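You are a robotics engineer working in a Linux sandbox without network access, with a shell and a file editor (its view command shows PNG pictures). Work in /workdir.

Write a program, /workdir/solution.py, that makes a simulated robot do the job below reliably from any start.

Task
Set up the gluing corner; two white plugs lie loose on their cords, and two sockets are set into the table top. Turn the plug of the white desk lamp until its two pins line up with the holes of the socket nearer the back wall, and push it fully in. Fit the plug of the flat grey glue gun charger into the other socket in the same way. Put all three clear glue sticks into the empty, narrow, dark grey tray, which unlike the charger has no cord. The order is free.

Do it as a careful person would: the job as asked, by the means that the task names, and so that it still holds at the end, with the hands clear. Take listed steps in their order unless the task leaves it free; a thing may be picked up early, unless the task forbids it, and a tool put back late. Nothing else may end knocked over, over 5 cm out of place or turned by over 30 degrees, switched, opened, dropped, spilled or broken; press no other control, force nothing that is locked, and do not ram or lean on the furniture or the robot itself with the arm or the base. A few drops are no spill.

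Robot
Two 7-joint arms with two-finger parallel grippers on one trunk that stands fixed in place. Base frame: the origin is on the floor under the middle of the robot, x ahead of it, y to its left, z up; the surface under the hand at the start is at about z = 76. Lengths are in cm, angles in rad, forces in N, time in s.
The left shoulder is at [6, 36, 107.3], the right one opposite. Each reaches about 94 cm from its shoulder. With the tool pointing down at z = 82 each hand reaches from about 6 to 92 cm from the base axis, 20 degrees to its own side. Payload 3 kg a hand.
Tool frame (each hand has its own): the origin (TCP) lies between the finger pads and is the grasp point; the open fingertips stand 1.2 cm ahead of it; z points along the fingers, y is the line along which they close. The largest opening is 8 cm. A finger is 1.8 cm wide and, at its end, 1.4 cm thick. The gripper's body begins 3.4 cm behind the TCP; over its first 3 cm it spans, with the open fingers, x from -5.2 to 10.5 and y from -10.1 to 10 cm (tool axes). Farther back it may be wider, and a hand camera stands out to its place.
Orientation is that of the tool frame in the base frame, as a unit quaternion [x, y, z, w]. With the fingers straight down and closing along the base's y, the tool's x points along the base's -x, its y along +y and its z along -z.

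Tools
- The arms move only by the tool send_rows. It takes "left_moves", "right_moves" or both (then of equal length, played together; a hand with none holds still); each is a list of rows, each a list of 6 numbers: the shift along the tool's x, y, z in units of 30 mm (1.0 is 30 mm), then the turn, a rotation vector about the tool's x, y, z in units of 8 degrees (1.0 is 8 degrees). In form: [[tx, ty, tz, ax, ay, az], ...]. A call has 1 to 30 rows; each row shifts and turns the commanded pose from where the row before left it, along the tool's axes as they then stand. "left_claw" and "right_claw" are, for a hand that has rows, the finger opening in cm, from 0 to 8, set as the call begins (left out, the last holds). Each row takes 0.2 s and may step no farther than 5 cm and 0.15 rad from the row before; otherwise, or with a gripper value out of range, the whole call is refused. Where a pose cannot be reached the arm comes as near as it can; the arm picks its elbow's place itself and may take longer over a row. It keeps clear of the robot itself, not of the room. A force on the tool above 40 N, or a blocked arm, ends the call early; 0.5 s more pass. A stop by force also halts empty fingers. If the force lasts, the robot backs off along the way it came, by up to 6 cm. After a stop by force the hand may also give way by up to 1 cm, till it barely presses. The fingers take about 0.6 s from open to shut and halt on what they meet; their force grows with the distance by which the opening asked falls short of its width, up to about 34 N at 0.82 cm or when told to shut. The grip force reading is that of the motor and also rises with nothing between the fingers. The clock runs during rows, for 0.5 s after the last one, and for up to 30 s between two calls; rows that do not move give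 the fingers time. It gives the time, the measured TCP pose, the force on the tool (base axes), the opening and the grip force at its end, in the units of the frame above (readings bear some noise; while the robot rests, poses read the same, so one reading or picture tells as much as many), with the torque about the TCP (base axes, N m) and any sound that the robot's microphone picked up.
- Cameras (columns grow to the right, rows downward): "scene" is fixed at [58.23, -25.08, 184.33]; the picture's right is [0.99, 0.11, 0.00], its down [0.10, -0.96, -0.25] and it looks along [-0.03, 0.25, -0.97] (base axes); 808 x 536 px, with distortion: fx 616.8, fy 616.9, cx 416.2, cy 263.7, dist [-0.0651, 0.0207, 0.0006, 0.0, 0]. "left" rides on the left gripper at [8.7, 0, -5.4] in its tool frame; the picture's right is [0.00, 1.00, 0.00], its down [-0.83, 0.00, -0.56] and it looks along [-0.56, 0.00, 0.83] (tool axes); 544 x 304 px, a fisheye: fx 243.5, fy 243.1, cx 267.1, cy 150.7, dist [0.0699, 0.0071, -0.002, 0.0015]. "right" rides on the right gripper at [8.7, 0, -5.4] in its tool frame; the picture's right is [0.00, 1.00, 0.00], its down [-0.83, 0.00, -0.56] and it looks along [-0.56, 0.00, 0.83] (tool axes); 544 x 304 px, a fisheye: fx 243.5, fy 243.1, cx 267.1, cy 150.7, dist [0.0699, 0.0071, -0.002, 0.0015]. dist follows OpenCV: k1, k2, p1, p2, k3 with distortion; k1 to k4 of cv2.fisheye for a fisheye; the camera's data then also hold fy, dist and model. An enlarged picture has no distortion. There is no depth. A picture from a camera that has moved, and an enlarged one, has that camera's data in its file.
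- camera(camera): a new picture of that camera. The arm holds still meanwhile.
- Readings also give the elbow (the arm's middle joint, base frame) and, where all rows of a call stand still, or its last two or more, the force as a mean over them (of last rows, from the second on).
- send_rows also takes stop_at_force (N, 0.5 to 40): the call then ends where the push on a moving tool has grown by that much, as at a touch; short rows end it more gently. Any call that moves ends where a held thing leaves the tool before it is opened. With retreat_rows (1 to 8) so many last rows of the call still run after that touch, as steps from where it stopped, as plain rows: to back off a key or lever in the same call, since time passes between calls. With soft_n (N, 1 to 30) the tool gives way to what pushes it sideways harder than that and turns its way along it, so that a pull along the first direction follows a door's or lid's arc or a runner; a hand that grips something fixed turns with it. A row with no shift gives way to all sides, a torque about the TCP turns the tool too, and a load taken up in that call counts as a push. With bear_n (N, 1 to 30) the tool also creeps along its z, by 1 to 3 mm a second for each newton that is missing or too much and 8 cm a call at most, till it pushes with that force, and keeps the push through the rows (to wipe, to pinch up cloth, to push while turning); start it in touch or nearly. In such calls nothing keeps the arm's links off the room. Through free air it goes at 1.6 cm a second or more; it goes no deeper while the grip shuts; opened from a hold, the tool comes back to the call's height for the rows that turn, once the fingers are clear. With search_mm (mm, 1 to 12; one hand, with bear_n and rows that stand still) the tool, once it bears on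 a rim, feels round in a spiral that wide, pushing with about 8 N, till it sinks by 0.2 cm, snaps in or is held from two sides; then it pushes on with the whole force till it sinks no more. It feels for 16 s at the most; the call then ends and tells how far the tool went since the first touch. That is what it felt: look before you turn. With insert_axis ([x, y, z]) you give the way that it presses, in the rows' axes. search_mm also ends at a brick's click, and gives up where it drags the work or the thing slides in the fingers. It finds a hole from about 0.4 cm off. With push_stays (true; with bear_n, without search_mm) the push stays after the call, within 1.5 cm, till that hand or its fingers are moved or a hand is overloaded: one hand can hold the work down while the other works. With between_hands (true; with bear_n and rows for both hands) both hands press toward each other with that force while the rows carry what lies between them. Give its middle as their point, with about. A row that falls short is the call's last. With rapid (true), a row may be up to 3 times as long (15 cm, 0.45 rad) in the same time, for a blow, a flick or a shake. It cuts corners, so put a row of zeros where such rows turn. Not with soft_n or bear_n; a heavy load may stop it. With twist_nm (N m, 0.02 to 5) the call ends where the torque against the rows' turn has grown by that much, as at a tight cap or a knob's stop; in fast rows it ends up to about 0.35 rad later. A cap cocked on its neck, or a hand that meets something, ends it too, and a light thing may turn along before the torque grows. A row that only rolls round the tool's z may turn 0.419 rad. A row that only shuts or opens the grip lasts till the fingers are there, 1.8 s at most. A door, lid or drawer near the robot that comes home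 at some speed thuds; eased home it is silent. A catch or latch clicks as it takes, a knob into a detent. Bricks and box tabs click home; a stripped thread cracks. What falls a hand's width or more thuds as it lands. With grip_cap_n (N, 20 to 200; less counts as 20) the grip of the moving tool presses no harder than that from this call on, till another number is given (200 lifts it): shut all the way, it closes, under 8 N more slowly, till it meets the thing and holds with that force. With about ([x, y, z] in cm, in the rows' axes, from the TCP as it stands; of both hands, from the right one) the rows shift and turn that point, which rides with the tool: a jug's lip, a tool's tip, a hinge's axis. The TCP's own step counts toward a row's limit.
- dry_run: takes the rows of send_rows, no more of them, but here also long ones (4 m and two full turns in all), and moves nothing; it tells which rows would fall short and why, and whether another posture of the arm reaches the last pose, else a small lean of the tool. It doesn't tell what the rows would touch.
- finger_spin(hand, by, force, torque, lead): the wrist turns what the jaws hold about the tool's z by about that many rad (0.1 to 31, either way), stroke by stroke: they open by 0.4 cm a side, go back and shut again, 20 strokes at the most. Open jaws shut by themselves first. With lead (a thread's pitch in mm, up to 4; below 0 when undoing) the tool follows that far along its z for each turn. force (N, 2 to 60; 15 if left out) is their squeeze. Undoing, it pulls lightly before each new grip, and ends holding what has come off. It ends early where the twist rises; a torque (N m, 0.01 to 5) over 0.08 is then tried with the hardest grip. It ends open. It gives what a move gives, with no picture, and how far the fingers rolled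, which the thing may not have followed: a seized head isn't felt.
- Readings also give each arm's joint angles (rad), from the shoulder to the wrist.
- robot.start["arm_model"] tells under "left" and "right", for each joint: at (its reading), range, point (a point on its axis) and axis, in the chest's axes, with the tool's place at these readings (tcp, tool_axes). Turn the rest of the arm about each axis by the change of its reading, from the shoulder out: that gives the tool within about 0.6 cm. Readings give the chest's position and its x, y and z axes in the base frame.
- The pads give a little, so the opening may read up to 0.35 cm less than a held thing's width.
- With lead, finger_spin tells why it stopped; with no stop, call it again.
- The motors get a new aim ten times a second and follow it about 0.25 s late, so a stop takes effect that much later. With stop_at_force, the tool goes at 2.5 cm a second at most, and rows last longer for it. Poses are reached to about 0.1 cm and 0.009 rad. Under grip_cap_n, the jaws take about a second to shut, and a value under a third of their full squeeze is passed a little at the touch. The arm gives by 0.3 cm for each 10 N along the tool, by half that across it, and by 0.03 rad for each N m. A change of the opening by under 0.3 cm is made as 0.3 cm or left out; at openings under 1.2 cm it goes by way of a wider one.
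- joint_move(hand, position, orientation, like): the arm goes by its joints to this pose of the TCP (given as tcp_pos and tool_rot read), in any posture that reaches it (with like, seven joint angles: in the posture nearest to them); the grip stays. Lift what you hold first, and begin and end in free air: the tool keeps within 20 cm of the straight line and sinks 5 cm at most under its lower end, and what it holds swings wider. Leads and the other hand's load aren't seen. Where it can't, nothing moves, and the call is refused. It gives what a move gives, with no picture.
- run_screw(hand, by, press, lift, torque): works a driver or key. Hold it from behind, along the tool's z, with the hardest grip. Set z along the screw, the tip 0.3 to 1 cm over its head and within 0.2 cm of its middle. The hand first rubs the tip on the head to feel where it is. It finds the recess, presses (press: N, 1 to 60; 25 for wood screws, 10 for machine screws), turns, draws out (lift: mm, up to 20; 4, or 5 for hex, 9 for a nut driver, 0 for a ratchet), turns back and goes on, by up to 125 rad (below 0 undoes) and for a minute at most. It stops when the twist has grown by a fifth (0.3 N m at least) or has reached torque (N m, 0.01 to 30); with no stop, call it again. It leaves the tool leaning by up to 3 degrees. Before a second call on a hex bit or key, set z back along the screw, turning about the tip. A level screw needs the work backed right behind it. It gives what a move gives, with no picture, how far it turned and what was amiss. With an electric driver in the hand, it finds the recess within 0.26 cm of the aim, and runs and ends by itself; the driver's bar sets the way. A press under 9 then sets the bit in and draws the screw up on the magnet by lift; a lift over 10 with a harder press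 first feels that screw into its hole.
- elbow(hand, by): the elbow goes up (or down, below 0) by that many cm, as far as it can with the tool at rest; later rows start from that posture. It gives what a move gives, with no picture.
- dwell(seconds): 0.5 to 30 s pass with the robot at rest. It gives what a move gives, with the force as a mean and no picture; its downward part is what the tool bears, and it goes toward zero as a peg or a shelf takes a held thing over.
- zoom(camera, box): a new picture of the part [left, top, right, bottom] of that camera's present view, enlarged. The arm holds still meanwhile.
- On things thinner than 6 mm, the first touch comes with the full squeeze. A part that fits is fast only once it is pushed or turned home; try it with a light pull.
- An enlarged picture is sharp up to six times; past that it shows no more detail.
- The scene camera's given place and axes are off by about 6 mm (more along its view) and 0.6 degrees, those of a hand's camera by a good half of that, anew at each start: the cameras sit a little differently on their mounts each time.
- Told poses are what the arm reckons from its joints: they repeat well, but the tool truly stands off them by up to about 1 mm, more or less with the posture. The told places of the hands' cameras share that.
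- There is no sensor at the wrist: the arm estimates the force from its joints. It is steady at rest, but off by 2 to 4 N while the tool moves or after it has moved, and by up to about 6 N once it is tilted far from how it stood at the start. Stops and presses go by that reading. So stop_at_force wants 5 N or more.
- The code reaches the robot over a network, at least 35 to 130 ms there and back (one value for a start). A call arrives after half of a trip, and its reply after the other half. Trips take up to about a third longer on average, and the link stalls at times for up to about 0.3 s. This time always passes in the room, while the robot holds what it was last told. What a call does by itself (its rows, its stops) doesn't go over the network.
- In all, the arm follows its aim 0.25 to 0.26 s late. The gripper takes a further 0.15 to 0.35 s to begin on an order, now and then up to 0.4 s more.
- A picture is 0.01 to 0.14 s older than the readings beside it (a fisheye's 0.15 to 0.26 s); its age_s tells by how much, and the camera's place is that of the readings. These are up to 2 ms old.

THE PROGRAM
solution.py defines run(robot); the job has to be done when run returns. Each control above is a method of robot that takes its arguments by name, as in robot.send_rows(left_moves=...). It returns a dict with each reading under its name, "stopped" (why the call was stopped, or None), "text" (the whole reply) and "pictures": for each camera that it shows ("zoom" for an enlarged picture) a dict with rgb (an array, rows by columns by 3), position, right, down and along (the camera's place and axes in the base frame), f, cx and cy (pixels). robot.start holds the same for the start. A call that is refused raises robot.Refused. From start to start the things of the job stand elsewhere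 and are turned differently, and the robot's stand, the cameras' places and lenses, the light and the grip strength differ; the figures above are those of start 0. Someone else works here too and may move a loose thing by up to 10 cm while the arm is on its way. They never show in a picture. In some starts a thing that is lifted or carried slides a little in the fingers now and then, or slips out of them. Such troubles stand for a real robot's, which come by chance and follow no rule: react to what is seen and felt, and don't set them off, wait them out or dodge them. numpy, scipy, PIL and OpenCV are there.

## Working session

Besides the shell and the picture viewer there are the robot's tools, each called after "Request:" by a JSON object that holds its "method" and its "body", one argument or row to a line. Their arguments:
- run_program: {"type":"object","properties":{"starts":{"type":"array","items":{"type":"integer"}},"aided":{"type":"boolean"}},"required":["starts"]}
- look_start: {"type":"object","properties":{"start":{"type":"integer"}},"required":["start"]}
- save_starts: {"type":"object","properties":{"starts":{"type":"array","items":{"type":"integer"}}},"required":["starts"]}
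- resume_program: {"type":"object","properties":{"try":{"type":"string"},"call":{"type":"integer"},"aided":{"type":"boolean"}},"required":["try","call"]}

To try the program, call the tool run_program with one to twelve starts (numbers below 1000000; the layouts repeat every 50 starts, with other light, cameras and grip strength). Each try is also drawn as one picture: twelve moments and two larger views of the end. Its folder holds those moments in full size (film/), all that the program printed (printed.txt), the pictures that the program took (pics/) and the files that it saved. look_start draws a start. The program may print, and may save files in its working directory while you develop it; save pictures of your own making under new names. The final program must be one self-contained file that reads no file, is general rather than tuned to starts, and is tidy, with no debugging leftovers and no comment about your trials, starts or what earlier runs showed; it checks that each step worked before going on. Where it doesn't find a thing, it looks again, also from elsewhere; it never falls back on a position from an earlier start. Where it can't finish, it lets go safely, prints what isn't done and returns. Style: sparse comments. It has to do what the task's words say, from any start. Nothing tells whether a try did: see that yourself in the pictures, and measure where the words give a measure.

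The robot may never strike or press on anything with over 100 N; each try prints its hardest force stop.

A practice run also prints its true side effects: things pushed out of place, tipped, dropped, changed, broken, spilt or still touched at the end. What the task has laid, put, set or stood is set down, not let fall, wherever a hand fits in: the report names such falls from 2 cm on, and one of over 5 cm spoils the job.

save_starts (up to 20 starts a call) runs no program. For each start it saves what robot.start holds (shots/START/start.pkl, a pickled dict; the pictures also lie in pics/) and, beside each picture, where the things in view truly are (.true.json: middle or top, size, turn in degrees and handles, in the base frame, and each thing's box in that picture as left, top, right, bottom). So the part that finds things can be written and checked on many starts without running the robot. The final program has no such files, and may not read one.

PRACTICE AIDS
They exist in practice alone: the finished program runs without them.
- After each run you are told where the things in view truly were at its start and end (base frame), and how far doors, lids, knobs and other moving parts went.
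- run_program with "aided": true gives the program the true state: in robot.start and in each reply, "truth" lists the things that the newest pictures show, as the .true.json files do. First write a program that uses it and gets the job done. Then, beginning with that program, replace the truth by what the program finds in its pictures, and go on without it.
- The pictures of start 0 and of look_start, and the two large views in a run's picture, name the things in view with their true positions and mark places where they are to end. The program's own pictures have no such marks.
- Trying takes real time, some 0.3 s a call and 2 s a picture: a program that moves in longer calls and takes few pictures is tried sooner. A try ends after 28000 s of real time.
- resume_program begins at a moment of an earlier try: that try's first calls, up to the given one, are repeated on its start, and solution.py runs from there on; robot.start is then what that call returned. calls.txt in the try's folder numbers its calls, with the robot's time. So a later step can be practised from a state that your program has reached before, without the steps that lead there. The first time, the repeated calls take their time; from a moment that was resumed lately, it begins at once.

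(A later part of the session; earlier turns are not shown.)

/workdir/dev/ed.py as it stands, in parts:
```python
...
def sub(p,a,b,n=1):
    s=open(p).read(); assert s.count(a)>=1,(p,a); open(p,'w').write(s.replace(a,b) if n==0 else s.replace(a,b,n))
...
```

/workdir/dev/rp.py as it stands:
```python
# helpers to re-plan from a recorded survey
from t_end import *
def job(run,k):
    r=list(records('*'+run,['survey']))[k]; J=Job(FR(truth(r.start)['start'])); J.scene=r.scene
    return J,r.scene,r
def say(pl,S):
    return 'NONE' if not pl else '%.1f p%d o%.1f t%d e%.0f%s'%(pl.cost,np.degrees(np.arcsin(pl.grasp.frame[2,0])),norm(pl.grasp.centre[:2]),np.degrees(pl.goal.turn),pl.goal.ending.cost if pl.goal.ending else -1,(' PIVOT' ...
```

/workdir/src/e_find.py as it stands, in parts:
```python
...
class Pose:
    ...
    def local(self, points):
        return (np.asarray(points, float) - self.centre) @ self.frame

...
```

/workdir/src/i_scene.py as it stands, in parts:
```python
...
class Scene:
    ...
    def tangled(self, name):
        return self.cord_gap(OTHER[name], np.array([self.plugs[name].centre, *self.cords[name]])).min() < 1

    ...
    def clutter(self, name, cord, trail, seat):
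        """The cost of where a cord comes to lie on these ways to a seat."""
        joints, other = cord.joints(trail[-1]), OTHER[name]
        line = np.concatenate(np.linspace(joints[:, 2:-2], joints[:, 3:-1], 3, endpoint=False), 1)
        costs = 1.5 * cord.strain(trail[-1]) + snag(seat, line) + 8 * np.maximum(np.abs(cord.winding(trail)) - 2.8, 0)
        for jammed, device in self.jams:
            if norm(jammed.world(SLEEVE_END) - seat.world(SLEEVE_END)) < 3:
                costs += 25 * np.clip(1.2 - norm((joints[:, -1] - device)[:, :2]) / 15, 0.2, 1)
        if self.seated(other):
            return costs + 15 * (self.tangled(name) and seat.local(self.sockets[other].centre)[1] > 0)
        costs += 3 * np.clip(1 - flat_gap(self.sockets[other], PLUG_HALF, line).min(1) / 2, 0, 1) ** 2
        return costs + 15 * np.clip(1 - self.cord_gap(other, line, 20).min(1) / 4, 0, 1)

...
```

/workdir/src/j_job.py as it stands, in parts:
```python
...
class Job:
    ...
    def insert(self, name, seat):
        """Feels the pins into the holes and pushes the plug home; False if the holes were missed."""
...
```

```bash
cd /workdir && sed -n 420,760p src/j_job.py
```

```text
        out = (scene.plugs[name].centre - self.rig.arms[0].chain.shoulder) * [1, 1, 0]
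        shifts = [far * heading(way) for far in (4, 7, 10) for way in np.arange(16) * np.pi / 8]

        def goals_for(along, bit):
            slack = len(path) * CORD_STEP - along - 1.5
            return [Goal(Pose(bit.centre + shift, bit.frame), 12 + 0.4 * along + norm(out + shift) - norm(out), 0.0)
                    for shift in shifts if norm(out + shift) < norm(out) - 2
                    and scene.vacant(blocks, bit.centre + shift, 1.5)
                    and (outlet is None or norm(bit.centre + shift - outlet) < slack)]

        self.pull_cord(path[:-11], blocks, goals_for, (2.5, 0.8, -0.8))

    def free_cord(self, name, seat):
        """Draws a cord out from under its plug and lays it behind the plate, whose edge then holds it back."""
        path = self.scene.caught_strand(name, seat, self.survey())[:12]
        self.scene.plugs[name] = seat.raised(0.6)
        self.scene.jams.append((seat, self.scene.devices.get(name, seat).centre))
        bend, way = seat.world([0, -5, 0]), seat.frame @ unit([np.sign(seat.local(path[0])[0]), -0.35, 0])
        note("strand", seat.local(path[::3])[:, :2])  # dbg
        if not self.scene.on_table(bend + CORD_LENGTH[name] * way, 0):
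            raise Setback("the plug stands on its cord")

        def goals_for(along, bit):
            pivot = np.r_[bend[:2], bit.centre[2]]
            length, turn = norm(bit.centre - pivot), wrap(bearing(way) - bit.yaw)
            via = np.r_[(pivot + length * unit(way + unit(bit.centre - pivot)))[:2], 0, 0, 0]
            return [Goal(Pose(pivot + length * way, yawed(share * turn) @ bit.frame), along + 2 - 2 * share,
                         share * turn, via=via) for share in (0, 0.5, 1)]

        self.pull_cord(path, self.scene.blocks("charger"), goals_for, (-0.2, -1.0))

    def connect(self, name):
        """Takes a plug to its socket and pushes it home, or else to a place from where that can be done."""
        scene, socket, own = self.scene, self.scene.sockets[name], [name + " plug"]
        if name == "charger" and scene.charger_gap(socket.centre) < 5:
            own.append("charger")
        blocks, endings = scene.blocks(*own), scene.endings(name, self.rig.arms[0].chain.shoulder)
        take = functools.partial(self.take, choose=functools.partial(self.plan_plug, blocks, name, endings),
                                 look=self.look_at_plug, without=own)
        plan = take(righted(scene.plugs[name])) or take(self.inspect(scene.plugs[name]))
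        load = self.load
        if not plan:
            self.fetches[name] = 1
            return self.draw_nearer(name, blocks)
        self.fetches[name] += not plan.goal.ending
        self.rightings[name] += plan.handling is PLUG_FALLEN and abs(roll_of(plan.goal)) < FALLEN
        try:
            if plan.goal.ending:
                plan.grasp.score += 2
                self.plug_in(name, endings)
            else:
                load.lift()
                self.set_down([plan.goal])
        except Setback:
            if self.load and norm((load.origin.centre - load.arm.chain.shoulder)[:2]) > EASY_REACH + 5:
                self.put_back(self.handier_goals(load.arm, blocks, name, endings, load.origin))
            raise
        finally:
            scene.moved(name, load.pose if self.load else load.left_at)

    def plug_in(self, name, endings):
        arm, load, socket = self.load.arm, self.load, self.scene.sockets[name]
        self.look_at_held_plug()
        if norm(load.held.centre) > 2.2:
            raise Setback("the fingers hold the plug too near its edge")
        load.lift()
        self.look_at_held_plug()
        for _ in range(6):
            goal, path = load.route(self.plug_goals(endings, load.pose))
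            seat = goal.ending.seat
            endings = [Ending(seat, 0.0, seat, 0.0, DIRECT)]
            note("pivot" if goal.facing.any() else "seat", "tilt", np.degrees(goal.tilt), "via", self.scene.table.local(goal.via[:3])[:2], goal.via[2:])  # dbg
            if goal.facing.any():
                self.pivot(socket, goal, path)
            elif self.align(socket, goal, path) and self.insert(name, seat):
                return
            else:
                arm.go(arm.pose.centre + 3 * UP, pace=0.3)
                self.look_at_held_plug()
        raise Setback("the pins do not find the holes")

    def pivot(self, socket, goal, path):
        """Turns the plug in the fingers: the plate's edge holds its pins back while the hand moves over them."""
        load, arm = self.load, self.load.arm
        load.carry(path, 2)
        self.look_at_held_plug()
        grasp, seat = load.held.inverse(), goal.ending.seat
        frames, costs = lean_costs(arm, load.blocks, seat.world([grasp.centre]), goal.facing)
        beyond = rot(0.25 * socket.frame[:, 1])
        shares = np.r_[0, np.linspace(0, 1, 7)][:, None]
        tools, plugs = (rot(shares * rotvec(beyond @ end @ start.T)) @ start
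                        for start, end in ((arm.pose.frame, frames[costs.argmin()]), (load.pose.frame, seat.frame)))
        pins = socket.world(AT_EDGE + np.outer([0, 0.7, 0.85, 0.95, 0.95, 0.95, 0.95, 0.95], [1, 0, 0]))
        path = np.concatenate([[arm.point], waypoint(pins + plugs @ (grasp.centre - PIN_ENDS), tools)])
        path[:, 5] = np.unwrap(path[:, 5])
        arm.follow(path, pace=0.3)
        arm.nudge(np.zeros(3)); note("pivoted", arm.force, arm.pose.centre - path[-1, :3], "lean", np.degrees(np.arcsin(tools[[0, -1], 2, 0])), "rel", np.degrees(rotvec(tools[-1].T @ plugs[-1] @ load.held.frame.T)))  # dbg
        likely = tools[-1].T @ plugs[-1]
        load.held = Pose(-likely @ grasp.centre, likely)
        arm.go(arm.pose.centre - 1.0 * socket.frame[:, 0], pace=0.3)
        arm.go(arm.pose.centre + 3 * UP, pace=0.3)
        self.look_at_held_plug(Pose(socket.world(AT_EDGE - [0.1, 0, 0]), socket.frame))

    def align(self, socket, goal, path):
        """Brings the pins just over the holes, as the hand camera sees both; False if the plug slipped too far."""
        load, arm = self.load, self.load.arm
        planned = load.tool_at(goal)
        lens = planned.world(arm.camera.place) - goal.centre
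        ahead, lift = unit(planned.frame[:, 0] * [1, 1, 0]), 5.0
        shadow = max(dot(lens, ahead) + (2 - dot(lens, ahead)) * (lens[2] + lift + 1.2) / (lens[2] + z) for z in (-1.2, 1.2))
        load.carry(path, lift, -ahead * np.clip(shadow + 2.7, 0, 5))
        if planned.frame[2, 2] > -0.85:
            raise_elbow(arm, load.blocks, planned)
        view = arm.camera.zoom(socket.centre, 5.5)
        dump("socket", view=view, socket=socket)  # dbg
        found = fit_socket(view, socket, 0.8)
        note("socket seen", found.centre - socket.centre, np.degrees(rotvec(found.frame @ socket.frame.T))[2], found.score)  # dbg
        check("socket", found.centre)  # dbg
        goal.ending.seat.centre = (found if found.score > 0.3 else socket).world(SEATED)
        for height in (1.5, 0.5):
            self.look_at_held_plug()
            target = load.tool_at(goal)
            if norm(rotvec(target.frame.T @ planned.frame)) > 0.14:
                return False
            target.frame = rot(rotvec(target.frame @ planned.frame.T) * [0.5, 0.5, 1]) @ planned.frame
            pins = goal.ending.seat.world(PIN_ENDS) + (PIN_LENGTH + height) * UP
            target.centre = pins - target.frame @ load.held.world(PIN_ENDS)
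            arm.go(target.centre, target.frame, pace=0.4)
        self.settle(arm, target)
        return True

    def push(self, arm, rest, limit, line=UP):
        """Pushes down a line up to a force, giving way across it, and eases off again; True if something snapped in."""
        aim, give, side, snapped = arm.pose.centre[2], 1 / 60, np.zeros(3), False
        for _ in range(14):
            push = arm.force - rest
            if push[2] > (22 if snapped else limit):
                break
            before, side = side, push - line * push[2] / line[2]
            give *= 0.4 if dot(side, before) < -16 else 1
            step = np.clip((36 - push[2]) / 30, 0.1, 0.4)
            reply = arm.nudge(np.clip(give * side, -0.2, 0.2) - step * UP)
            aim, snapped = aim - step, snapped or "snap" in reply["text"]
            note("push", arm.pose.centre[2], arm.force - rest, snapped)  # dbg
            if reply["stopped"]:
                return snapped
        arm.nudge((arm.pose.centre[2] - aim) * UP)
        note("eased", arm.pose.centre[2], arm.force - rest)  # dbg
        return snapped

    def insert(self, name, seat):
        """Feels the pins into the holes and pushes the plug home; False if the holes were missed."""
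        scene, load, arm = self.scene, self.load, self.load.arm
        depth = lambda: seat.centre[2] + PIN_LENGTH - load.pose.centre[2]
        arm.nudge(np.zeros(3))
        rest = arm.force
        heard = arm.nudge(-1.6 * UP, stop_at_force=10)["text"]
        note("touch", depth(), arm.force - rest)  # dbg
        if depth() < -0.6:
            raise Setback("something lies on the socket")
        if depth() < 0.45:
            heard += arm.send(np.zeros((2, 6)), bear_n=12, search_mm=5, insert_axis=(-UP @ arm.pose.frame).tolist())["text"]
            note("search", depth(), arm.force - rest)  # dbg
        straight = abs(load.held.inverse().centre[1]) < 0.9
        snapped = self.push(arm, rest, 0 if depth() < 0.35 else 33 if straight else 14) or "snap" in heard
        self.look_at_held_plug()
        reached = depth()
        note("end", reached, arm.force - rest, snapped)  # dbg
        if not snapped and reached < 0.5:
            return False
        self.let_go()
        if (not snapped or reached < PIN_LENGTH - 0.22) and not self.press(arm, name, seat, snapped):
            scene.moved(name, seat)
            self.free_cord(name, seat)
            if not self.press(arm, name, seat, snapped):
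                raise Setback("the plug does not go fully in")
        scene.homes[name] = seat
        return True

    def press(self, arm, name, seat, snapped):
        """Pushes a plug that stands in its holes home with the shut fingertips; True if it got there."""
        top = seat.world(SEATED)
        tool, tip = plan_press(arm, self.scene.blocks(name + " plug"), top)
        if not tool:
            raise Setback("the top of the plug is out of reach")
        note("press lean", np.degrees(tool.tilt) - 180)  # dbg
        self.travel(arm, tool.raised(4), 0.0)
        self.settle(arm, tool.raised(PIN_LENGTH + 0.3))
        arm.nudge(np.zeros(3))
        rest = arm.force
        heard = arm.nudge(-(PIN_LENGTH + 0.3) * UP, stop_at_force=10)["text"]
        note("press touch", arm.pose.world(tip) - top, arm.force - rest)  # dbg
        snapped = self.push(arm, rest, 33, arm.pose.world(tip) - self.scene.sockets[name].centre + 0.5 * UP) or snapped or "snap" in heard
        felt = arm.pose.world(tip)[2] - top[2]
        note("pressed", arm.pose.world(tip) - top, snapped)  # dbg
        arm.go(arm.pose.centre + 2 * UP, pace=0.5)
        arm.go(arm.pose.centre + 5 * UP, claw=PLUG.opening, pace=0.5)
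        seen = fit_plugged(arm.camera.zoom(top, 5), self.scene.sockets[name])
        note("press seen", seen.centre - seat.centre, seen.score); check("plug", seen.world([0, 0, -0.95]), seen.frame)  # dbg
        low, high = sorted([felt, seen.centre[2] - seat.centre[2]])
        return seen.score > 0.25 and (low < 0.25 if snapped else low < 0.12 and high < 0.4)

    # -- glue sticks

    def tray_goals(self, stick):
        tray = self.scene.tray
        local = [0, (-0.7, 0.7, 0)[self.stowed % 3], -0.3 + 0.75 * (self.stowed > 0)]
        return [goal for turn in (0, np.pi) for goal in goals_at(stick, Pose(tray.world(local), tray.frame @ yawed(turn)))]

    def staging_goals(self, blocks, stick):
        """Bare places toward the tray, for a stick that cannot be brought into it in one grasp."""
        scene, goals = self.scene, []
        for far, way, turn in itertools.product((7, 13, 22), np.arange(8) * np.pi / 4, (-0.6, 0, 0.6)):
            pose = Pose(stick.centre + far * heading(way), yawed(turn) @ stick.frame)
            line = pose.world(np.outer([-5, 0, 5], [1, 0, 0]))
            if scene.bare(line).all() and all(scene.vacant(blocks, point, 5.0) for point in line):
                goals.append(Goal(pose, 0.3 * norm(pose.centre - scene.tray.centre), turn))
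        return goals

    def plan_stick(self, stick):
        scene, arms, goals = self.scene, self.rig.arms, self.tray_goals(stick)
        blocks, tray = scene.blocks("tray"), [Block(scene.tray, -TRAY_HALF, TRAY_HALF)]
        for staging in (False, True):
            goals = self.staging_goals(blocks + tray, stick) if staging else goals
            for handling, skews in ((STICK, [0]), (STICK_NARROW, [0]), (STICK_ASKEW, [-20, 20, -40, 40])):
                plan = goals and plan_move(arms, blocks, handling, stick, goals, np.radians(skews), container=tray)
                if plan:
                    return plan
        plan = plan_move(arms, blocks, STICK_NARROW, stick, self.tray_goals(stick))
        scene.mirages += [stick.centre] * (plan is None)
        return plan

    def stow(self, stick):
        scene = self.scene
        plan = self.take(stick, self.plan_stick, self.look_at_stick, ("tray",))
        if not plan:
            raise Setback("no grasp was found")
        arm, load = plan.arm, self.load
        if not 0.25 < arm.gap < 1.0:
            raise Setback("the glue stick is not in the fingers")
        if flat_gap(scene.tray, TRAY_HALF, plan.goal.centre) > 0:
            return self.set_down([plan.goal])
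        load.held.centre[1] = 0
        goal, path = load.route(self.tray_goals(load.pose))
        load.carry(path, 3.5)
        view = arm.camera.zoom(scene.tray.centre, 11)
        dump("tray", view=view, tray=scene.tray, tool=arm.pose, held=load.held, scene=scene)  # dbg
        view.size[1] = min(view.size[1], view.project(arm.pose.world(PALM_EDGE))[1])
        tray = fit_tray(view, scene.tray, (4, 2))
        note("tray", tray.centre - scene.tray.centre, tray.score, arm.gap)  # dbg
        check("tray", tray.centre, tray.frame)  # dbg
        check("stick", load.pose.centre, load.pose.frame)  # dbg
        if tray.score < 0.5 or norm(tray.centre - scene.tray.centre) > 1.5:
            scene.tray = None
            raise Setback("the tray is not where it was")
        target = load.tool_at(tray.carrying(scene.tray.inverse().carrying(goal)))
        scene.tray = tray
        self.settle(arm, target.raised(2.5))
        arm.go(target.centre, target.frame, pace=0.3, stop_at_force=10)
        self.let_go()
        dump("stowed", view=arm.camera.zoom(scene.tray.centre, 9), tray=tray, tool=arm.pose)  # dbg
        self.stowed += 1

    def stow_sticks(self):
        for stick in self.scene.sticks[:max(STICK_COUNT - self.stowed, 1)]:
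            self.stow(stick)
            self.failures["sticks"] = 0

    # -- the whole job

    def hindrance(self, name):
        """How much the other plug, its cord and the charger are in this one's way."""
        scene, plug, socket = self.scene, self.scene.plugs[name], self.scene.sockets[name]
        if scene.seated(OTHER[name]):
            return 0.0
        crowded = scene.cord_gap(OTHER[name], np.array([socket.centre, plug.centre])) < 3.5
        covered = name == "lamp" and scene.charger_gap(np.array([socket.centre, *scene.cords[name]])) < 1
        return crowded @ [0.8, 0.3] + covered + 0.04 * scene.tangled(name) * norm(plug.centre - socket.centre)

    def steps(self):
        """What can be done next, each with its rank and name."""
        scene, steps = self.scene, []
        if scene.sticks and scene.tray and self.stowed < STICK_COUNT + 2:
            steps.append((0.0, "sticks", self.stow_sticks))
        for k, name in enumerate(PLUGS):
            if name in scene.plugs and not scene.seated(name):
                steps.append((0.1 + 0.1 * k + self.hindrance(name), name, functools.partial(self.connect, name)))
        return [(rank + 0.6 * self.failures[name], name, act) for rank, name, act in steps if self.failures[name] < 6]

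    def next_step(self):
        self.survey()
        for lookout in LOOKOUTS:
            if not self.steps() and any(self.missing()):
                with contextlib.suppress(Setback):
                    self.search(lookout)
        return min(self.steps(), default=None)

    def undone(self):
        left = [f"the {name}'s plug is not in its socket" for name in PLUGS
                if not (self.scene and self.scene.seated(name))]
        return left + ["not all glue sticks are in the tray"] * (self.stowed < STICK_COUNT)

    def work(self):
        self.find_table()
        self.measure_sockets()
        for _, name, act in itertools.islice(iter(self.next_step, None), 24):
            note("STEP", name)  # dbg
            try:
                act()
            except Setback as setback:
                print(f"Setback ({name}): {setback}")
                note("SETBACK", setback)  # dbg
                self.failures[name] += setback.weight
                self.recover()
                if 3 <= self.failures[name] < 4:
                    for arm in self.rig.arms:
                        self.unwind(arm)
        dump("final", view=self.rig.overhead.zoom(self.scene.table.world([-20, 10, 0]), 26))  # dbg


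def run(robot):
    job = Job(robot)
    try:
        job.work()
    except Setback as setback:
        print("Giving up:", setback)
        job.recover()
    for line in job.undone():
        print("Not done:", line)
```

```bash
cd /workdir && cat dev/build.py dev/sum.sh dev/sl.sh; cat dev/ed.py
```

```text
import sys,glob
s=''.join(open(f).read() for f in sorted(glob.glob('/workdir/src/*.py')))
if 'final' in sys.argv: s=''.join(l for l in s.splitlines(True) if not l.rstrip().endswith('# dbg'))
else: s+=open('/workdir/dev/dbg.py').read()
if 'nosticks' in sys.argv: s+='STICK_COUNT=0\nScene.read_sticks=lambda *a,**k:None\n'
compile(s,'solution.py','exec')
open('/workdir/solution.py','w').write(s); print(len(s.splitlines()),'lines')
#!/bin/bash
# sum.sh BATCH: steps and setbacks of each run
for d in /workdir/runs/$1*; do echo "== $(basename $d): $(grep "STEP\|SETBACK\|\] pivot \|passed its limit\|left the tool\|press lean\|searched" $d/log.txt | sed 's/^\[\([0-9]*\) [0-9]*s\] */\1:/; s/STEP //; s/SETBACK /!/; s/stopped:.*limit at \([0-9]*\) N.*/\1N/; s/stopped:.*left the tool.*/SLIP/; s/pivot tilt.*/pivot/; s/press lean.*/press/' | tr '\n' ' ')"; grep -h "Not done\|Giving\|Error" $d/printed.txt; done
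#!/bin/bash
# sl.sh RUN : short log
f=$(ls -d /workdir/runs/$1*| head -1)/log.txt
grep "STEP\|SETBACK\|\] plan\|\] tug\|\] pinch\|TRUTH craft\|stopped\|leant\|\] pivoted\|\] pressed\|\] end \|plug seen${2:+\|$2}" $f | grep -v "stopped.*touch\|stopped.*stop_at" | sed 's/      TRUTH craft lamp plug/ T/; s/      TRUTH glue gun charger plug/ Tc/; s/stopped: stopped in//; s/(right hand): the force on the tool//; s/ [0-9]*s\]/]/; s/plan right/plan/' | cut -c1-120
import os; os.chdir('/workdir')
def sub(p,a,b,n=1):
    s=open(p).read(); assert s.count(a)>=1,(p,a); open(p,'w').write(s.replace(a,b) if n==0 else s.replace(a,b,n))
def between(p,a,b,new):
    s=open(p).read(); i=s.index(a); j=s.index(b,i) if b else len(s); open(p,'w').write(s[:i]+new+s[j:])
A,B,C,D,E,F,G,H,I,J=['src/'+n+'.py' for n in 'a_geom b_kin c_cam d_fit e_find f_cord g_robot h_plan i_scene j_job'.split()]
```

```bash
cd /workdir && cat dev/t17.py && python3 - <<'E'
import sys; sys.path.insert(0,'dev')
from ed import *
sub(I,"            return costs + 15 * (self.tangled(name) and seat.local(self.sockets[other].centre)[1] > 0)\n",
"            hooked = self.tangled(name) and seat.local(self.sockets[other].centre)[1] > 0\n            return costs + hooked * (15 if self.jams else 28)\n")
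E
python3 dev/build.py nosticks && cd dev && OMP_NUM_THREADS=1 timeout 500 python3 t17.py 2>&1 | cut -c1-200 | tail -40
```

```text
from t8 import *
from rp import FR,say
def cases():
    for d in sorted(glob.glob('/workdir/runs/*_start*')):
        if int(d.split('/')[-1][:3])<41 or not os.path.exists(d+'/dump.pkl'): continue
        log=open(d+'/log.txt').read(); c=0
        for n,S in scenes(d):
            m=re.search(r'\[%d \d+s\] STEP (lamp|charger)'%n,log)
            if m and len(S.cords)==len(S.plugs) and S.seated(OTHER[m[1]]) and S.tangled(m[1]) and c<2: c+=1; yield d,n,m[1]
def one(a):
    d,n,name=a; S=dict(scenes(d))[n]; J=Job(FR(truth(int(d.split('start')[1])%50)['start'])); J.scene=S; arm=J.rig.arms[0]; p=S.plugs[name]
    En=S.endings(name,arm.chain.shoulder); pl=J.plan_plug(S.blocks(name+' plug'),name,En,righted(p))
    return '%s/%d %s '%(d[-12:],n,name[0])+' '.join('%d%s=%.0f'%(np.degrees(e.turn),'A'*int(e.seat.local(S.sockets[OTHER[name]].centre)[1]>0),e.cost) for e in sorted(En,key=lambda e:e.cost)[:4])+' | '+say(pl,S)
if __name__=='__main__':
    from multiprocessing import Pool
    for s in Pool(2).map(one,list(cases())): print(s)
2753 lines
041_start356/53 l 274=0 -85=18 94A=32 | 8.3 p-10 o0.0 t274 e0 PIVOT skew 11
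041_start368/55 l 223=0 43A=22 | 18.1 p25 o0.8 t-29 e-1 FETCH [-22.  16.]
041_start368/73 l 268=0 88A=16 -91=33 | 20.4 p5 o0.2 t29 e-1 FETCH [-16.  15.]
041_start382/228 l 62=0 -117A=34 | 6.4 p39 o0.6 t62 e0
041_start388/52 l 162=0 -17A=28 | 17.3 p-35 o1.0 t59 e-1 FETCH [-19.   8.]
041_start388/141 l 130=0 -49A=31 | 3.9 p25 o0.0 t130 e0
041_start393/97 c 12=0 | 15.6 p87 o0.6 t0 e-1 FETCH [-13.   6.]
041_start393/111 c 12=0 | 15.6 p87 o0.6 t0 e-1 FETCH [-13.   6.]
045_start406/48 l 13=0 -166A=34 | 5.7 p45 o0.6 t13 e0
045_start438/57 l 145=0 -34A=29 | 14.1 p-35 o1.0 t90 e-1 FETCH [-19.   8.]
045_start438/75 l 135=0 -44A=30 | 6.1 p0 o0.0 t135 e0 PIVOT
045_start468/48 l 223=0 43A=22 | 26.2 p55 o1.5 t-90 e-1 FETCH [-17.  13.]
045_start468/64 l 273=0 93A=14 -86=30 | 17.4 p24 o0.2 t29 e-1 FETCH [-14.   9.]
045_start493/117 c 13=0 | 15.7 p87 o0.6 t0 e-1 FETCH [-13.   6.]
045_start493/136 c 34=0 | 6.7 p51 o0.6 t34 e0
046_start518/181 c 0=0 179A=7 -180A=14 -180A=25 | 0.3 p0 o0.0 t0 e0
047_start543/114 c 46=0 | 9.8 p51 o0.6 t46 e0 skew 11
047_start588/59 l 136=0 -43A=29 | 6.2 p-10 o0.0 t136 e0 PIVOT
047_start588/84 l 123=0 -56A=31 | 1.5 p25 o0.6 t123 e0
048_start588/57 l 144=0 -35A=29 | 5.0 p18 o1.1 t144 e0
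048_start588/80 l 121=0 -58A=31 | 6.1 p-10 o0.0 t121 e0 PIVOT
051_start588/94 c -63=0 116A=31 | 15.8 p21 o0.4 t0 e-1 FETCH [-7.  3.]
051_start588/113 c -100=0 79A=28 | 14.8 p65 o1.6 t-29 e-1 FETCH [-10.   1.]
055_start643/127 c 12=0 | 15.8 p87 o0.6 t0 e-1 FETCH [-13.   6.]
055_start643/145 c -2=0 177A=33 | 13.1 p82 o0.6 t0 e-1 FETCH [-11.   5.]
055_start645/137 c 19=0 19=10 199A=22 | 0.8 p-10 o0.0 t19 e0 VIA
055_start645/158 c -2=0 -2=1 -2=7 177A=27 | 0.9 p-10 o0.0 t-2 e0 VIA
058_start602/150 l -3=0 -183A=34 | 1.3 p-29 o0.0 t-3 e0
060_start618/54 l 197=0 17A=25 | 18.3 p45 o1.3 t90 e-1 FETCH [-18.   9.]
060_start618/74 l 149=0 -30A=29 | 18.5 p-45 o1.3 t-90 e-1 FETCH [-16.  10.]
060_start620/218 l -101A=0 78=3 | 7.8 p-29 o0.6 t-101 e0
060_start620/242 l -104A=0 75=4 | 7.8 p-29 o0.6 t-104 e0
060_start632/331 l 11=0 | 33.2 p-84 o1.8 t59 e-1 FETCH [-17.   8.]
060_start632/358 l 15=0 | 15.5 p-55 o1.5 t0 e-1 FETCH [-22.  10.]
061_start618/54 l 229=0 49A=20 | 17.4 p35 o1.0 t-29 e-1 FETCH [-18.  14.]
061_start618/74 l 266=0 86A=15 -93=31 | 22.6 p4 o0.3 t29 e-1 FETCH [-15.   8.]
063_start620/209 l -167A=0 192A=29 12=33 | 23.2 p24 o0.3 t29 e-1 FETCH [-8.  3.]
063_start620/233 l -156A=0 203A=29 23=33 | 11.0 p-29 o0.6 t-156 e0
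```

Request:
{"method": "run_program", "body": {
  "starts": [651],
  "aided": true
}}

```text
start 651: the program ran to its end; ended at 440 s after 202 calls; force stops 0; side effects: none; picture: runs/073_start651/film.png
truly, at the start (base frame, cm): glue gun charger plug middle [60.4, -2.7, 78.1], turned -10.0 degrees; socket middle [79.6, -22.7, 75.8], turned -131.0 degrees; craft lamp plug middle [95.3, -23.3, 78.1], turned -178.0 degrees; socket middle [94.3, -35.6, 75.8], turned -131.0 degrees; hot glue stick middle [81.7, 26.7, 76.3], turned 104.0 degrees; glue stick tray top [68.2, 33.5, 76.2], turned -127.0 degrees; hot glue stick middle [55.3, -4.5, 76.3], turned 150.0 degrees; hot glue stick middle [58.1, 24.1, 76.3], turned -74.0 degrees; polishing cloth middle [54.0, -48.4, 88.3], its own corners [[53.0, -30.1, 88.3], [36.2, -48.5, 88.3], [54.7, -65.7, 88.3], [71.5, -47.2, 88.4]], 100% lying open; glue gun charger cord middle [66.7, -7.5, 77.1]; spray paint button middle [78.0, -51.9, 104.4], slid to -0.0 (shut 0.0, open 0.2); silver spray paint middle [78.0, -51.9, 95.8], turned -131.0 degrees; glue stick tray middle [68.2, 33.5, 76.9], turned -127.0 degrees; glue gun charger middle [81.7, -6.6, 77.0], turned 171.0 degrees; spray bottle middle [68.0, -61.7, 101.5], turned -131.0 degrees
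truly, at the end (base frame, cm): glue gun charger plug middle [79.7, -22.7, 77.2], turned 49.0 degrees; socket middle [79.6, -22.7, 75.8], turned -131.0 degrees; craft lamp plug middle [87.3, -28.4, 78.3], turned 171.0 degrees; socket middle [94.3, -35.6, 75.8], turned -131.0 degrees; hot glue stick middle [81.7, 26.7, 76.3], turned 104.0 degrees; glue stick tray top [68.2, 33.5, 76.2], turned -127.0 degrees; hot glue stick middle [55.3, -4.5, 76.3], turned 150.0 degrees; hot glue stick middle [58.1, 24.1, 76.3], turned -74.0 degrees; polishing cloth middle [54.0, -48.4, 88.3], its own corners [[53.0, -30.1, 88.3], [36.2, -48.5, 88.3], [54.7, -65.7, 88.3], [71.5, -47.2, 88.4]], 100% lying open; spray bottle middle [68.0, -61.7, 101.5], turned -131.0 degrees; thread spool middle [56.0, -75.8, 98.6], turned 29.0 degrees; top craft chest drawer middle [43.0, -63.8, 74.9], slid to 0.0 (shut 0.0, open 34.3); second left findings cabinet drawer middle [58.1, -77.6, 105.5], slid to 0.0 (shut 0.0, open 12.5); thread spool middle [56.0, -75.8, 91.3], turned -131.0 degrees; third left findings cabinet drawer middle [58.1, -77.6, 98.2], slid to 0.0 (shut 0.0, open 12.5); acrylic ice crystal middle [49.7, -83.0, 104.5], turned 6.0 degrees
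truly, parts that move: spray paint button slides from 0 (shut) to 2 (open) mm: -0 at the start, -0 to -0 on the way, -0 at the end; lamp key slides from 0 (shut) to 2 (open) mm: -0 at the start, -0 to -0 on the way, -0 at the end; top craft chest drawer slides from 0 (shut) to 343 (open) mm: 0 at the start, 0 to 0 on the way, 0 at the end; second left findings cabinet drawer slides from 0 (shut) to 125 (open) mm: 0 at the start, 0 to 0 on the way, 0 at the end; third left findings cabinet drawer slides from 0 (shut) to 125 (open) mm: 0 at the start, 0 to 0 on the way, 0 at the end
Setback (lamp): the pins do not find the holes
Setback (lamp): the fingers came down on something
Setback (lamp): the fingers came down on something
Setback (lamp): the fingers came down on something
Setback (lamp): the fingers came down on something
Setback (lamp): the fingers came down on something
Not done: the lamp's plug is not in its socket
```

```bash
cd /workdir && dev/sl.sh 073 'seat tilt\|touch\|search\|held' | head -90
```

```text
[14]  T err [0.04 -0.16 -0.02] z 78.10 yaw err -1.12 tilt 13.52 true 9
[14] STEP lamp
[14] plan 34.59 grasp [2.03 0.54 0.50] 42.00 skew 0.00 goal [-8.24 -1.94 2.12] turn -60.00
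[17] plug seen [-0.13 0.02 0.50] 0.51 8.15
[17]  T err [0.02 -0.03 0.46] z 78.10 yaw err 0.06 tilt 8.15 true 9
[17] plan 33.69 grasp [2.10 0.00 0.50] 42.00 skew 0.00 goal [-8.36 -2.01 2.18] turn -60.00
[32]  T err [-0.35 -0.74 -0.53] z 78.30 yaw err -3.89 tilt 37.21 true 18
[32] STEP lamp
[32] plan 25.71 grasp [0.18 0.54 0.19] 72.00 skew 0.00 goal [-10.30 2.52 1.61] turn 0.00
[34] plug seen [-0.12 0.21 0.95] 0.48 18.16
[34]  T err [-0.06 -0.26 0.28] z 78.30 yaw err -0.22 tilt 18.16 true 18
[34] plan 12.50 grasp [-0.00 -1.10 0.42] -10.00 skew 0.00 goal [-6.39 0.00 1.99] turn 82.91
[36] plug seen [0.26 0.30 -0.31] 0.38 18.25
[36]  T err [0.23 0.06 -0.03] z 78.30 yaw err -0.73 tilt 18.25 true 18
[36] plan 12.07 grasp [-0.00 -1.10 0.42] -10.00 skew 0.00 goal [-6.39 0.00 1.99] turn 82.91
[40] held [1.36 0.02 -0.14] was [1.16 -0.06 0.12] [-0.12 2.11 -0.30] 0.44
[40]  T err [0.06 -0.07 0.18] z 78.30 yaw err -0.41 tilt 18.92 true 19
[42] held [1.36 0.04 -0.10] was [1.36 0.02 -0.14] [0.20 0.10 -0.04] 0.44
[42]  T err [0.06 -0.04 0.20] z 80.80 yaw err -0.38 tilt 19.14 true 19
[44] held [1.40 0.08 -0.09] was [1.36 0.04 -0.10] [-0.26 -0.90 0.82] 0.42
[44]  T err [-0.02 -0.11 0.14] z 80.00 yaw err -0.68 tilt 27.88 true 28
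[46] pivoted [-11.47 8.29 2.51] [-0.35 0.64 -0.03] lean [16.48 33.68] rel [0.45 -59.40 -0.38]
[49] held [0.72 0.06 0.85] was [0.79 0.07 1.16] [-0.49 8.49 -0.39] 0.43
[49]  T err [-0.01 -0.11 0.09] z 81.10 yaw err 0.44 tilt 6.26 true 7
[51] held [0.68 0.07 0.82] was [0.72 0.06 0.85] [-0.04 0.90 0.03] 0.51
[51]  T err [-0.09 -0.15 0.14] z 80.20 yaw err -0.43 tilt 0.97 true 1
[53] pivoted [-13.28 8.83 0.80] [-0.40 0.67 0.13] lean [39.58 33.68] rel [0.54 -9.39 0.36]
[56] held [0.61 0.05 0.89] was [0.54 0.06 0.93] [-0.40 2.85 -0.07] 0.43
[56]  T err [-0.06 -0.14 0.16] z 81.10 yaw err 0.28 tilt 11.52 true 12
[58] held [0.55 0.02 0.89] was [0.61 0.05 0.89] [0.07 0.92 0.08] 0.47
[58]  T err [-0.10 -0.07 0.06] z 80.30 yaw err -0.56 tilt 1.02 true 0
[60] pivoted [-15.53 8.83 1.73] [-0.40 0.66 0.04] lean [45.22 33.68] rel [0.33 -3.77 -0.02]
[63] held [0.55 0.07 0.89] was [0.49 0.01 0.92] [-0.47 2.93 -0.16] 0.45
[63]  T err [-0.11 -0.10 0.10] z 81.10 yaw err -0.62 tilt 11.06 true 12
[65] held [0.57 0.08 0.92] was [0.55 0.07 0.89] [-0.01 1.37 -0.27] 0.50
[65]  T err [-0.02 -0.09 0.14] z 80.20 yaw err -0.04 tilt 0.97 true 2
[67] pivoted [-13.79 8.28 0.54] [-0.40 0.54 0.10] lean [44.67 33.68] rel [0.48 -4.30 0.42]
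[70] held [0.42 0.11 0.93] was [0.50 0.07 0.96] [-0.97 -1.60 0.18] 0.41
[70]  T err [-0.22 -0.05 0.11] z 81.10 yaw err -0.24 tilt 15.73 true 13
[72] held [0.16 0.09 1.10] was [0.42 0.11 0.93] [1.13 -1.64 -1.28] 0.39
[72]  T err [-0.20 -0.01 -0.29] z 80.40 yaw err 1.38 tilt 1.86 true 2
[74] pivoted [-10.44 8.41 4.74] [-0.27 0.57 0.13] lean [49.44 33.68] rel [-0.14 3.23 1.13]
[77] held [0.32 0.09 1.00] was [0.22 0.09 1.09] [0.59 -2.38 1.85] 0.46
[77]  T err [-0.14 -0.07 0.01] z 81.20 yaw err -0.91 tilt 16.76 true 16
[79] held [0.46 0.09 0.97] was [0.32 0.09 1.00] [-1.04 -0.70 -2.44] 0.46
[79]  T err [-0.09 -0.03 0.12] z 80.40 yaw err 0.01 tilt 2.36 true 2
[81] pivoted [-6.05 7.48 -1.77] [-0.21 0.43 0.13] lean [50.57 33.68] rel [0.52 3.08 0.56]
[84] held [0.40 0.10 0.92] was [0.51 0.08 0.95] [-0.67 -2.26 -0.17] 0.47
[84]  T err [-0.15 -0.09 0.08] z 81.00 yaw err -0.41 tilt 16.74 true 18
[84] SETBACK the pins do not find the holes
[96]  T err [0.06 -0.13 -0.12] z 78.30 yaw err 0.74 tilt 23.04 true 22
[96] STEP charger
[96] plan 0.67 grasp [0.00 0.00 0.70] 10.00 skew 0.00 goal [-19.50 0.00 1.20] turn 58.99
[98] plug seen [-0.15 -0.12 0.34] 0.46 15.00
[98] plan 0.30 grasp [0.00 0.00 0.70] 10.00 skew 0.00 goal [-19.50 0.00 1.20] turn 58.17
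[102] held [-0.08 0.05 0.89] was [-0.06 0.00 0.76] [-0.02 5.04 0.22] 0.51
[104] held [-0.11 0.06 0.92] was [-0.08 0.05 0.89] [0.04 -0.50 0.11] 0.51
[104] seat tilt 0.00 via [nan nan] [0.00 0.00 0.00]
[107] held [-0.21 0.05 1.25] was [-0.11 0.06 0.92] [-0.47 -5.13 -0.12] 0.52
[109] held [-0.15 0.05 1.21] was [-0.21 0.05 1.25] [0.04 -0.31 -0.07] 0.50
[112]     row 7  changed by as much as was asked; the commanded pose now l
[112] touch 0.63 [0.49 0.93 1.77]
[121] held [-0.12 0.07 1.15] was [-0.15 0.05 1.21] [0.02 2.24 0.44] 0.42
[121] end 1.73 [10.37 2.30 -0.82] True
[131]  T err [0.09 0.18 -0.00] z 78.30 yaw err -2.62 tilt 16.41 true 22
[131] STEP lamp
[131] plan 11.32 grasp [-0.00 -1.10 0.42] 0.00 skew 0.00 goal [-6.39 0.00 1.99] turn 60.14
[133] plug seen [-0.13 -0.07 0.16] 0.45 22.68
[133]  T err [0.00 -0.04 0.19] z 78.30 yaw err -1.15 tilt 22.68 true 22
[133] plan 12.71 grasp [-0.00 -0.60 0.55] -10.00 skew 0.00 goal [-6.39 0.00 1.99] turn 61.92
[135]     row 2  changed by as much as was asked; the commanded pose now l
[135] SETBACK the fingers came down on something
[144]  T err [0.09 0.17 -0.02] z 78.30 yaw err -2.68 tilt 16.36 true 22
[144] STEP lamp
[144] plan 11.29 grasp [-0.00 -1.10 0.42] 0.00 skew 0.00 goal [-6.39 0.00 1.99] turn 60.20
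[146] plug seen [-0.07 0.02 0.17] 0.42 22.50
[146]  T err [0.08 0.08 0.18] z 78.30 yaw err -2.17 tilt 22.50 true 22
[146] plan 12.87 grasp [-0.00 -0.60 0.55] -10.00 skew 0.00 goal [-6.39 0.00 1.99] turn 62.04
[148]     row 2  changed by as much as was asked; the commanded pose now l
[148] SETBACK the fingers came down on something
[162]  T err [0.07 -0.14 -0.15] z 78.30 yaw err 0.87 tilt 23.24 true 22
[162] STEP lamp
[162] plan 13.42 grasp [-0.00 -0.60 0.55] -10.00 skew 0.00 goal [-6.39 0.00 1.99] turn 61.29
[164] plug seen [-0.03 0.02 0.51] 0.43 22.37
[164]  T err [0.07 -0.05 0.36] z 78.30 yaw err -0.59 tilt 22.37 true 22
[164] plan 12.48 grasp [-0.00 -0.60 0.55] -10.00 skew 0.00 goal [-6.39 0.00 1.99] turn 61.47
[166]     row 2  changed by as much as was asked; the commanded pose now l
[166] SETBACK the fingers came down on something
[175]  T err [0.09 0.18 -0.01] z 78.30 yaw err -2.62 tilt 16.55 true 22
[175] STEP lamp
```

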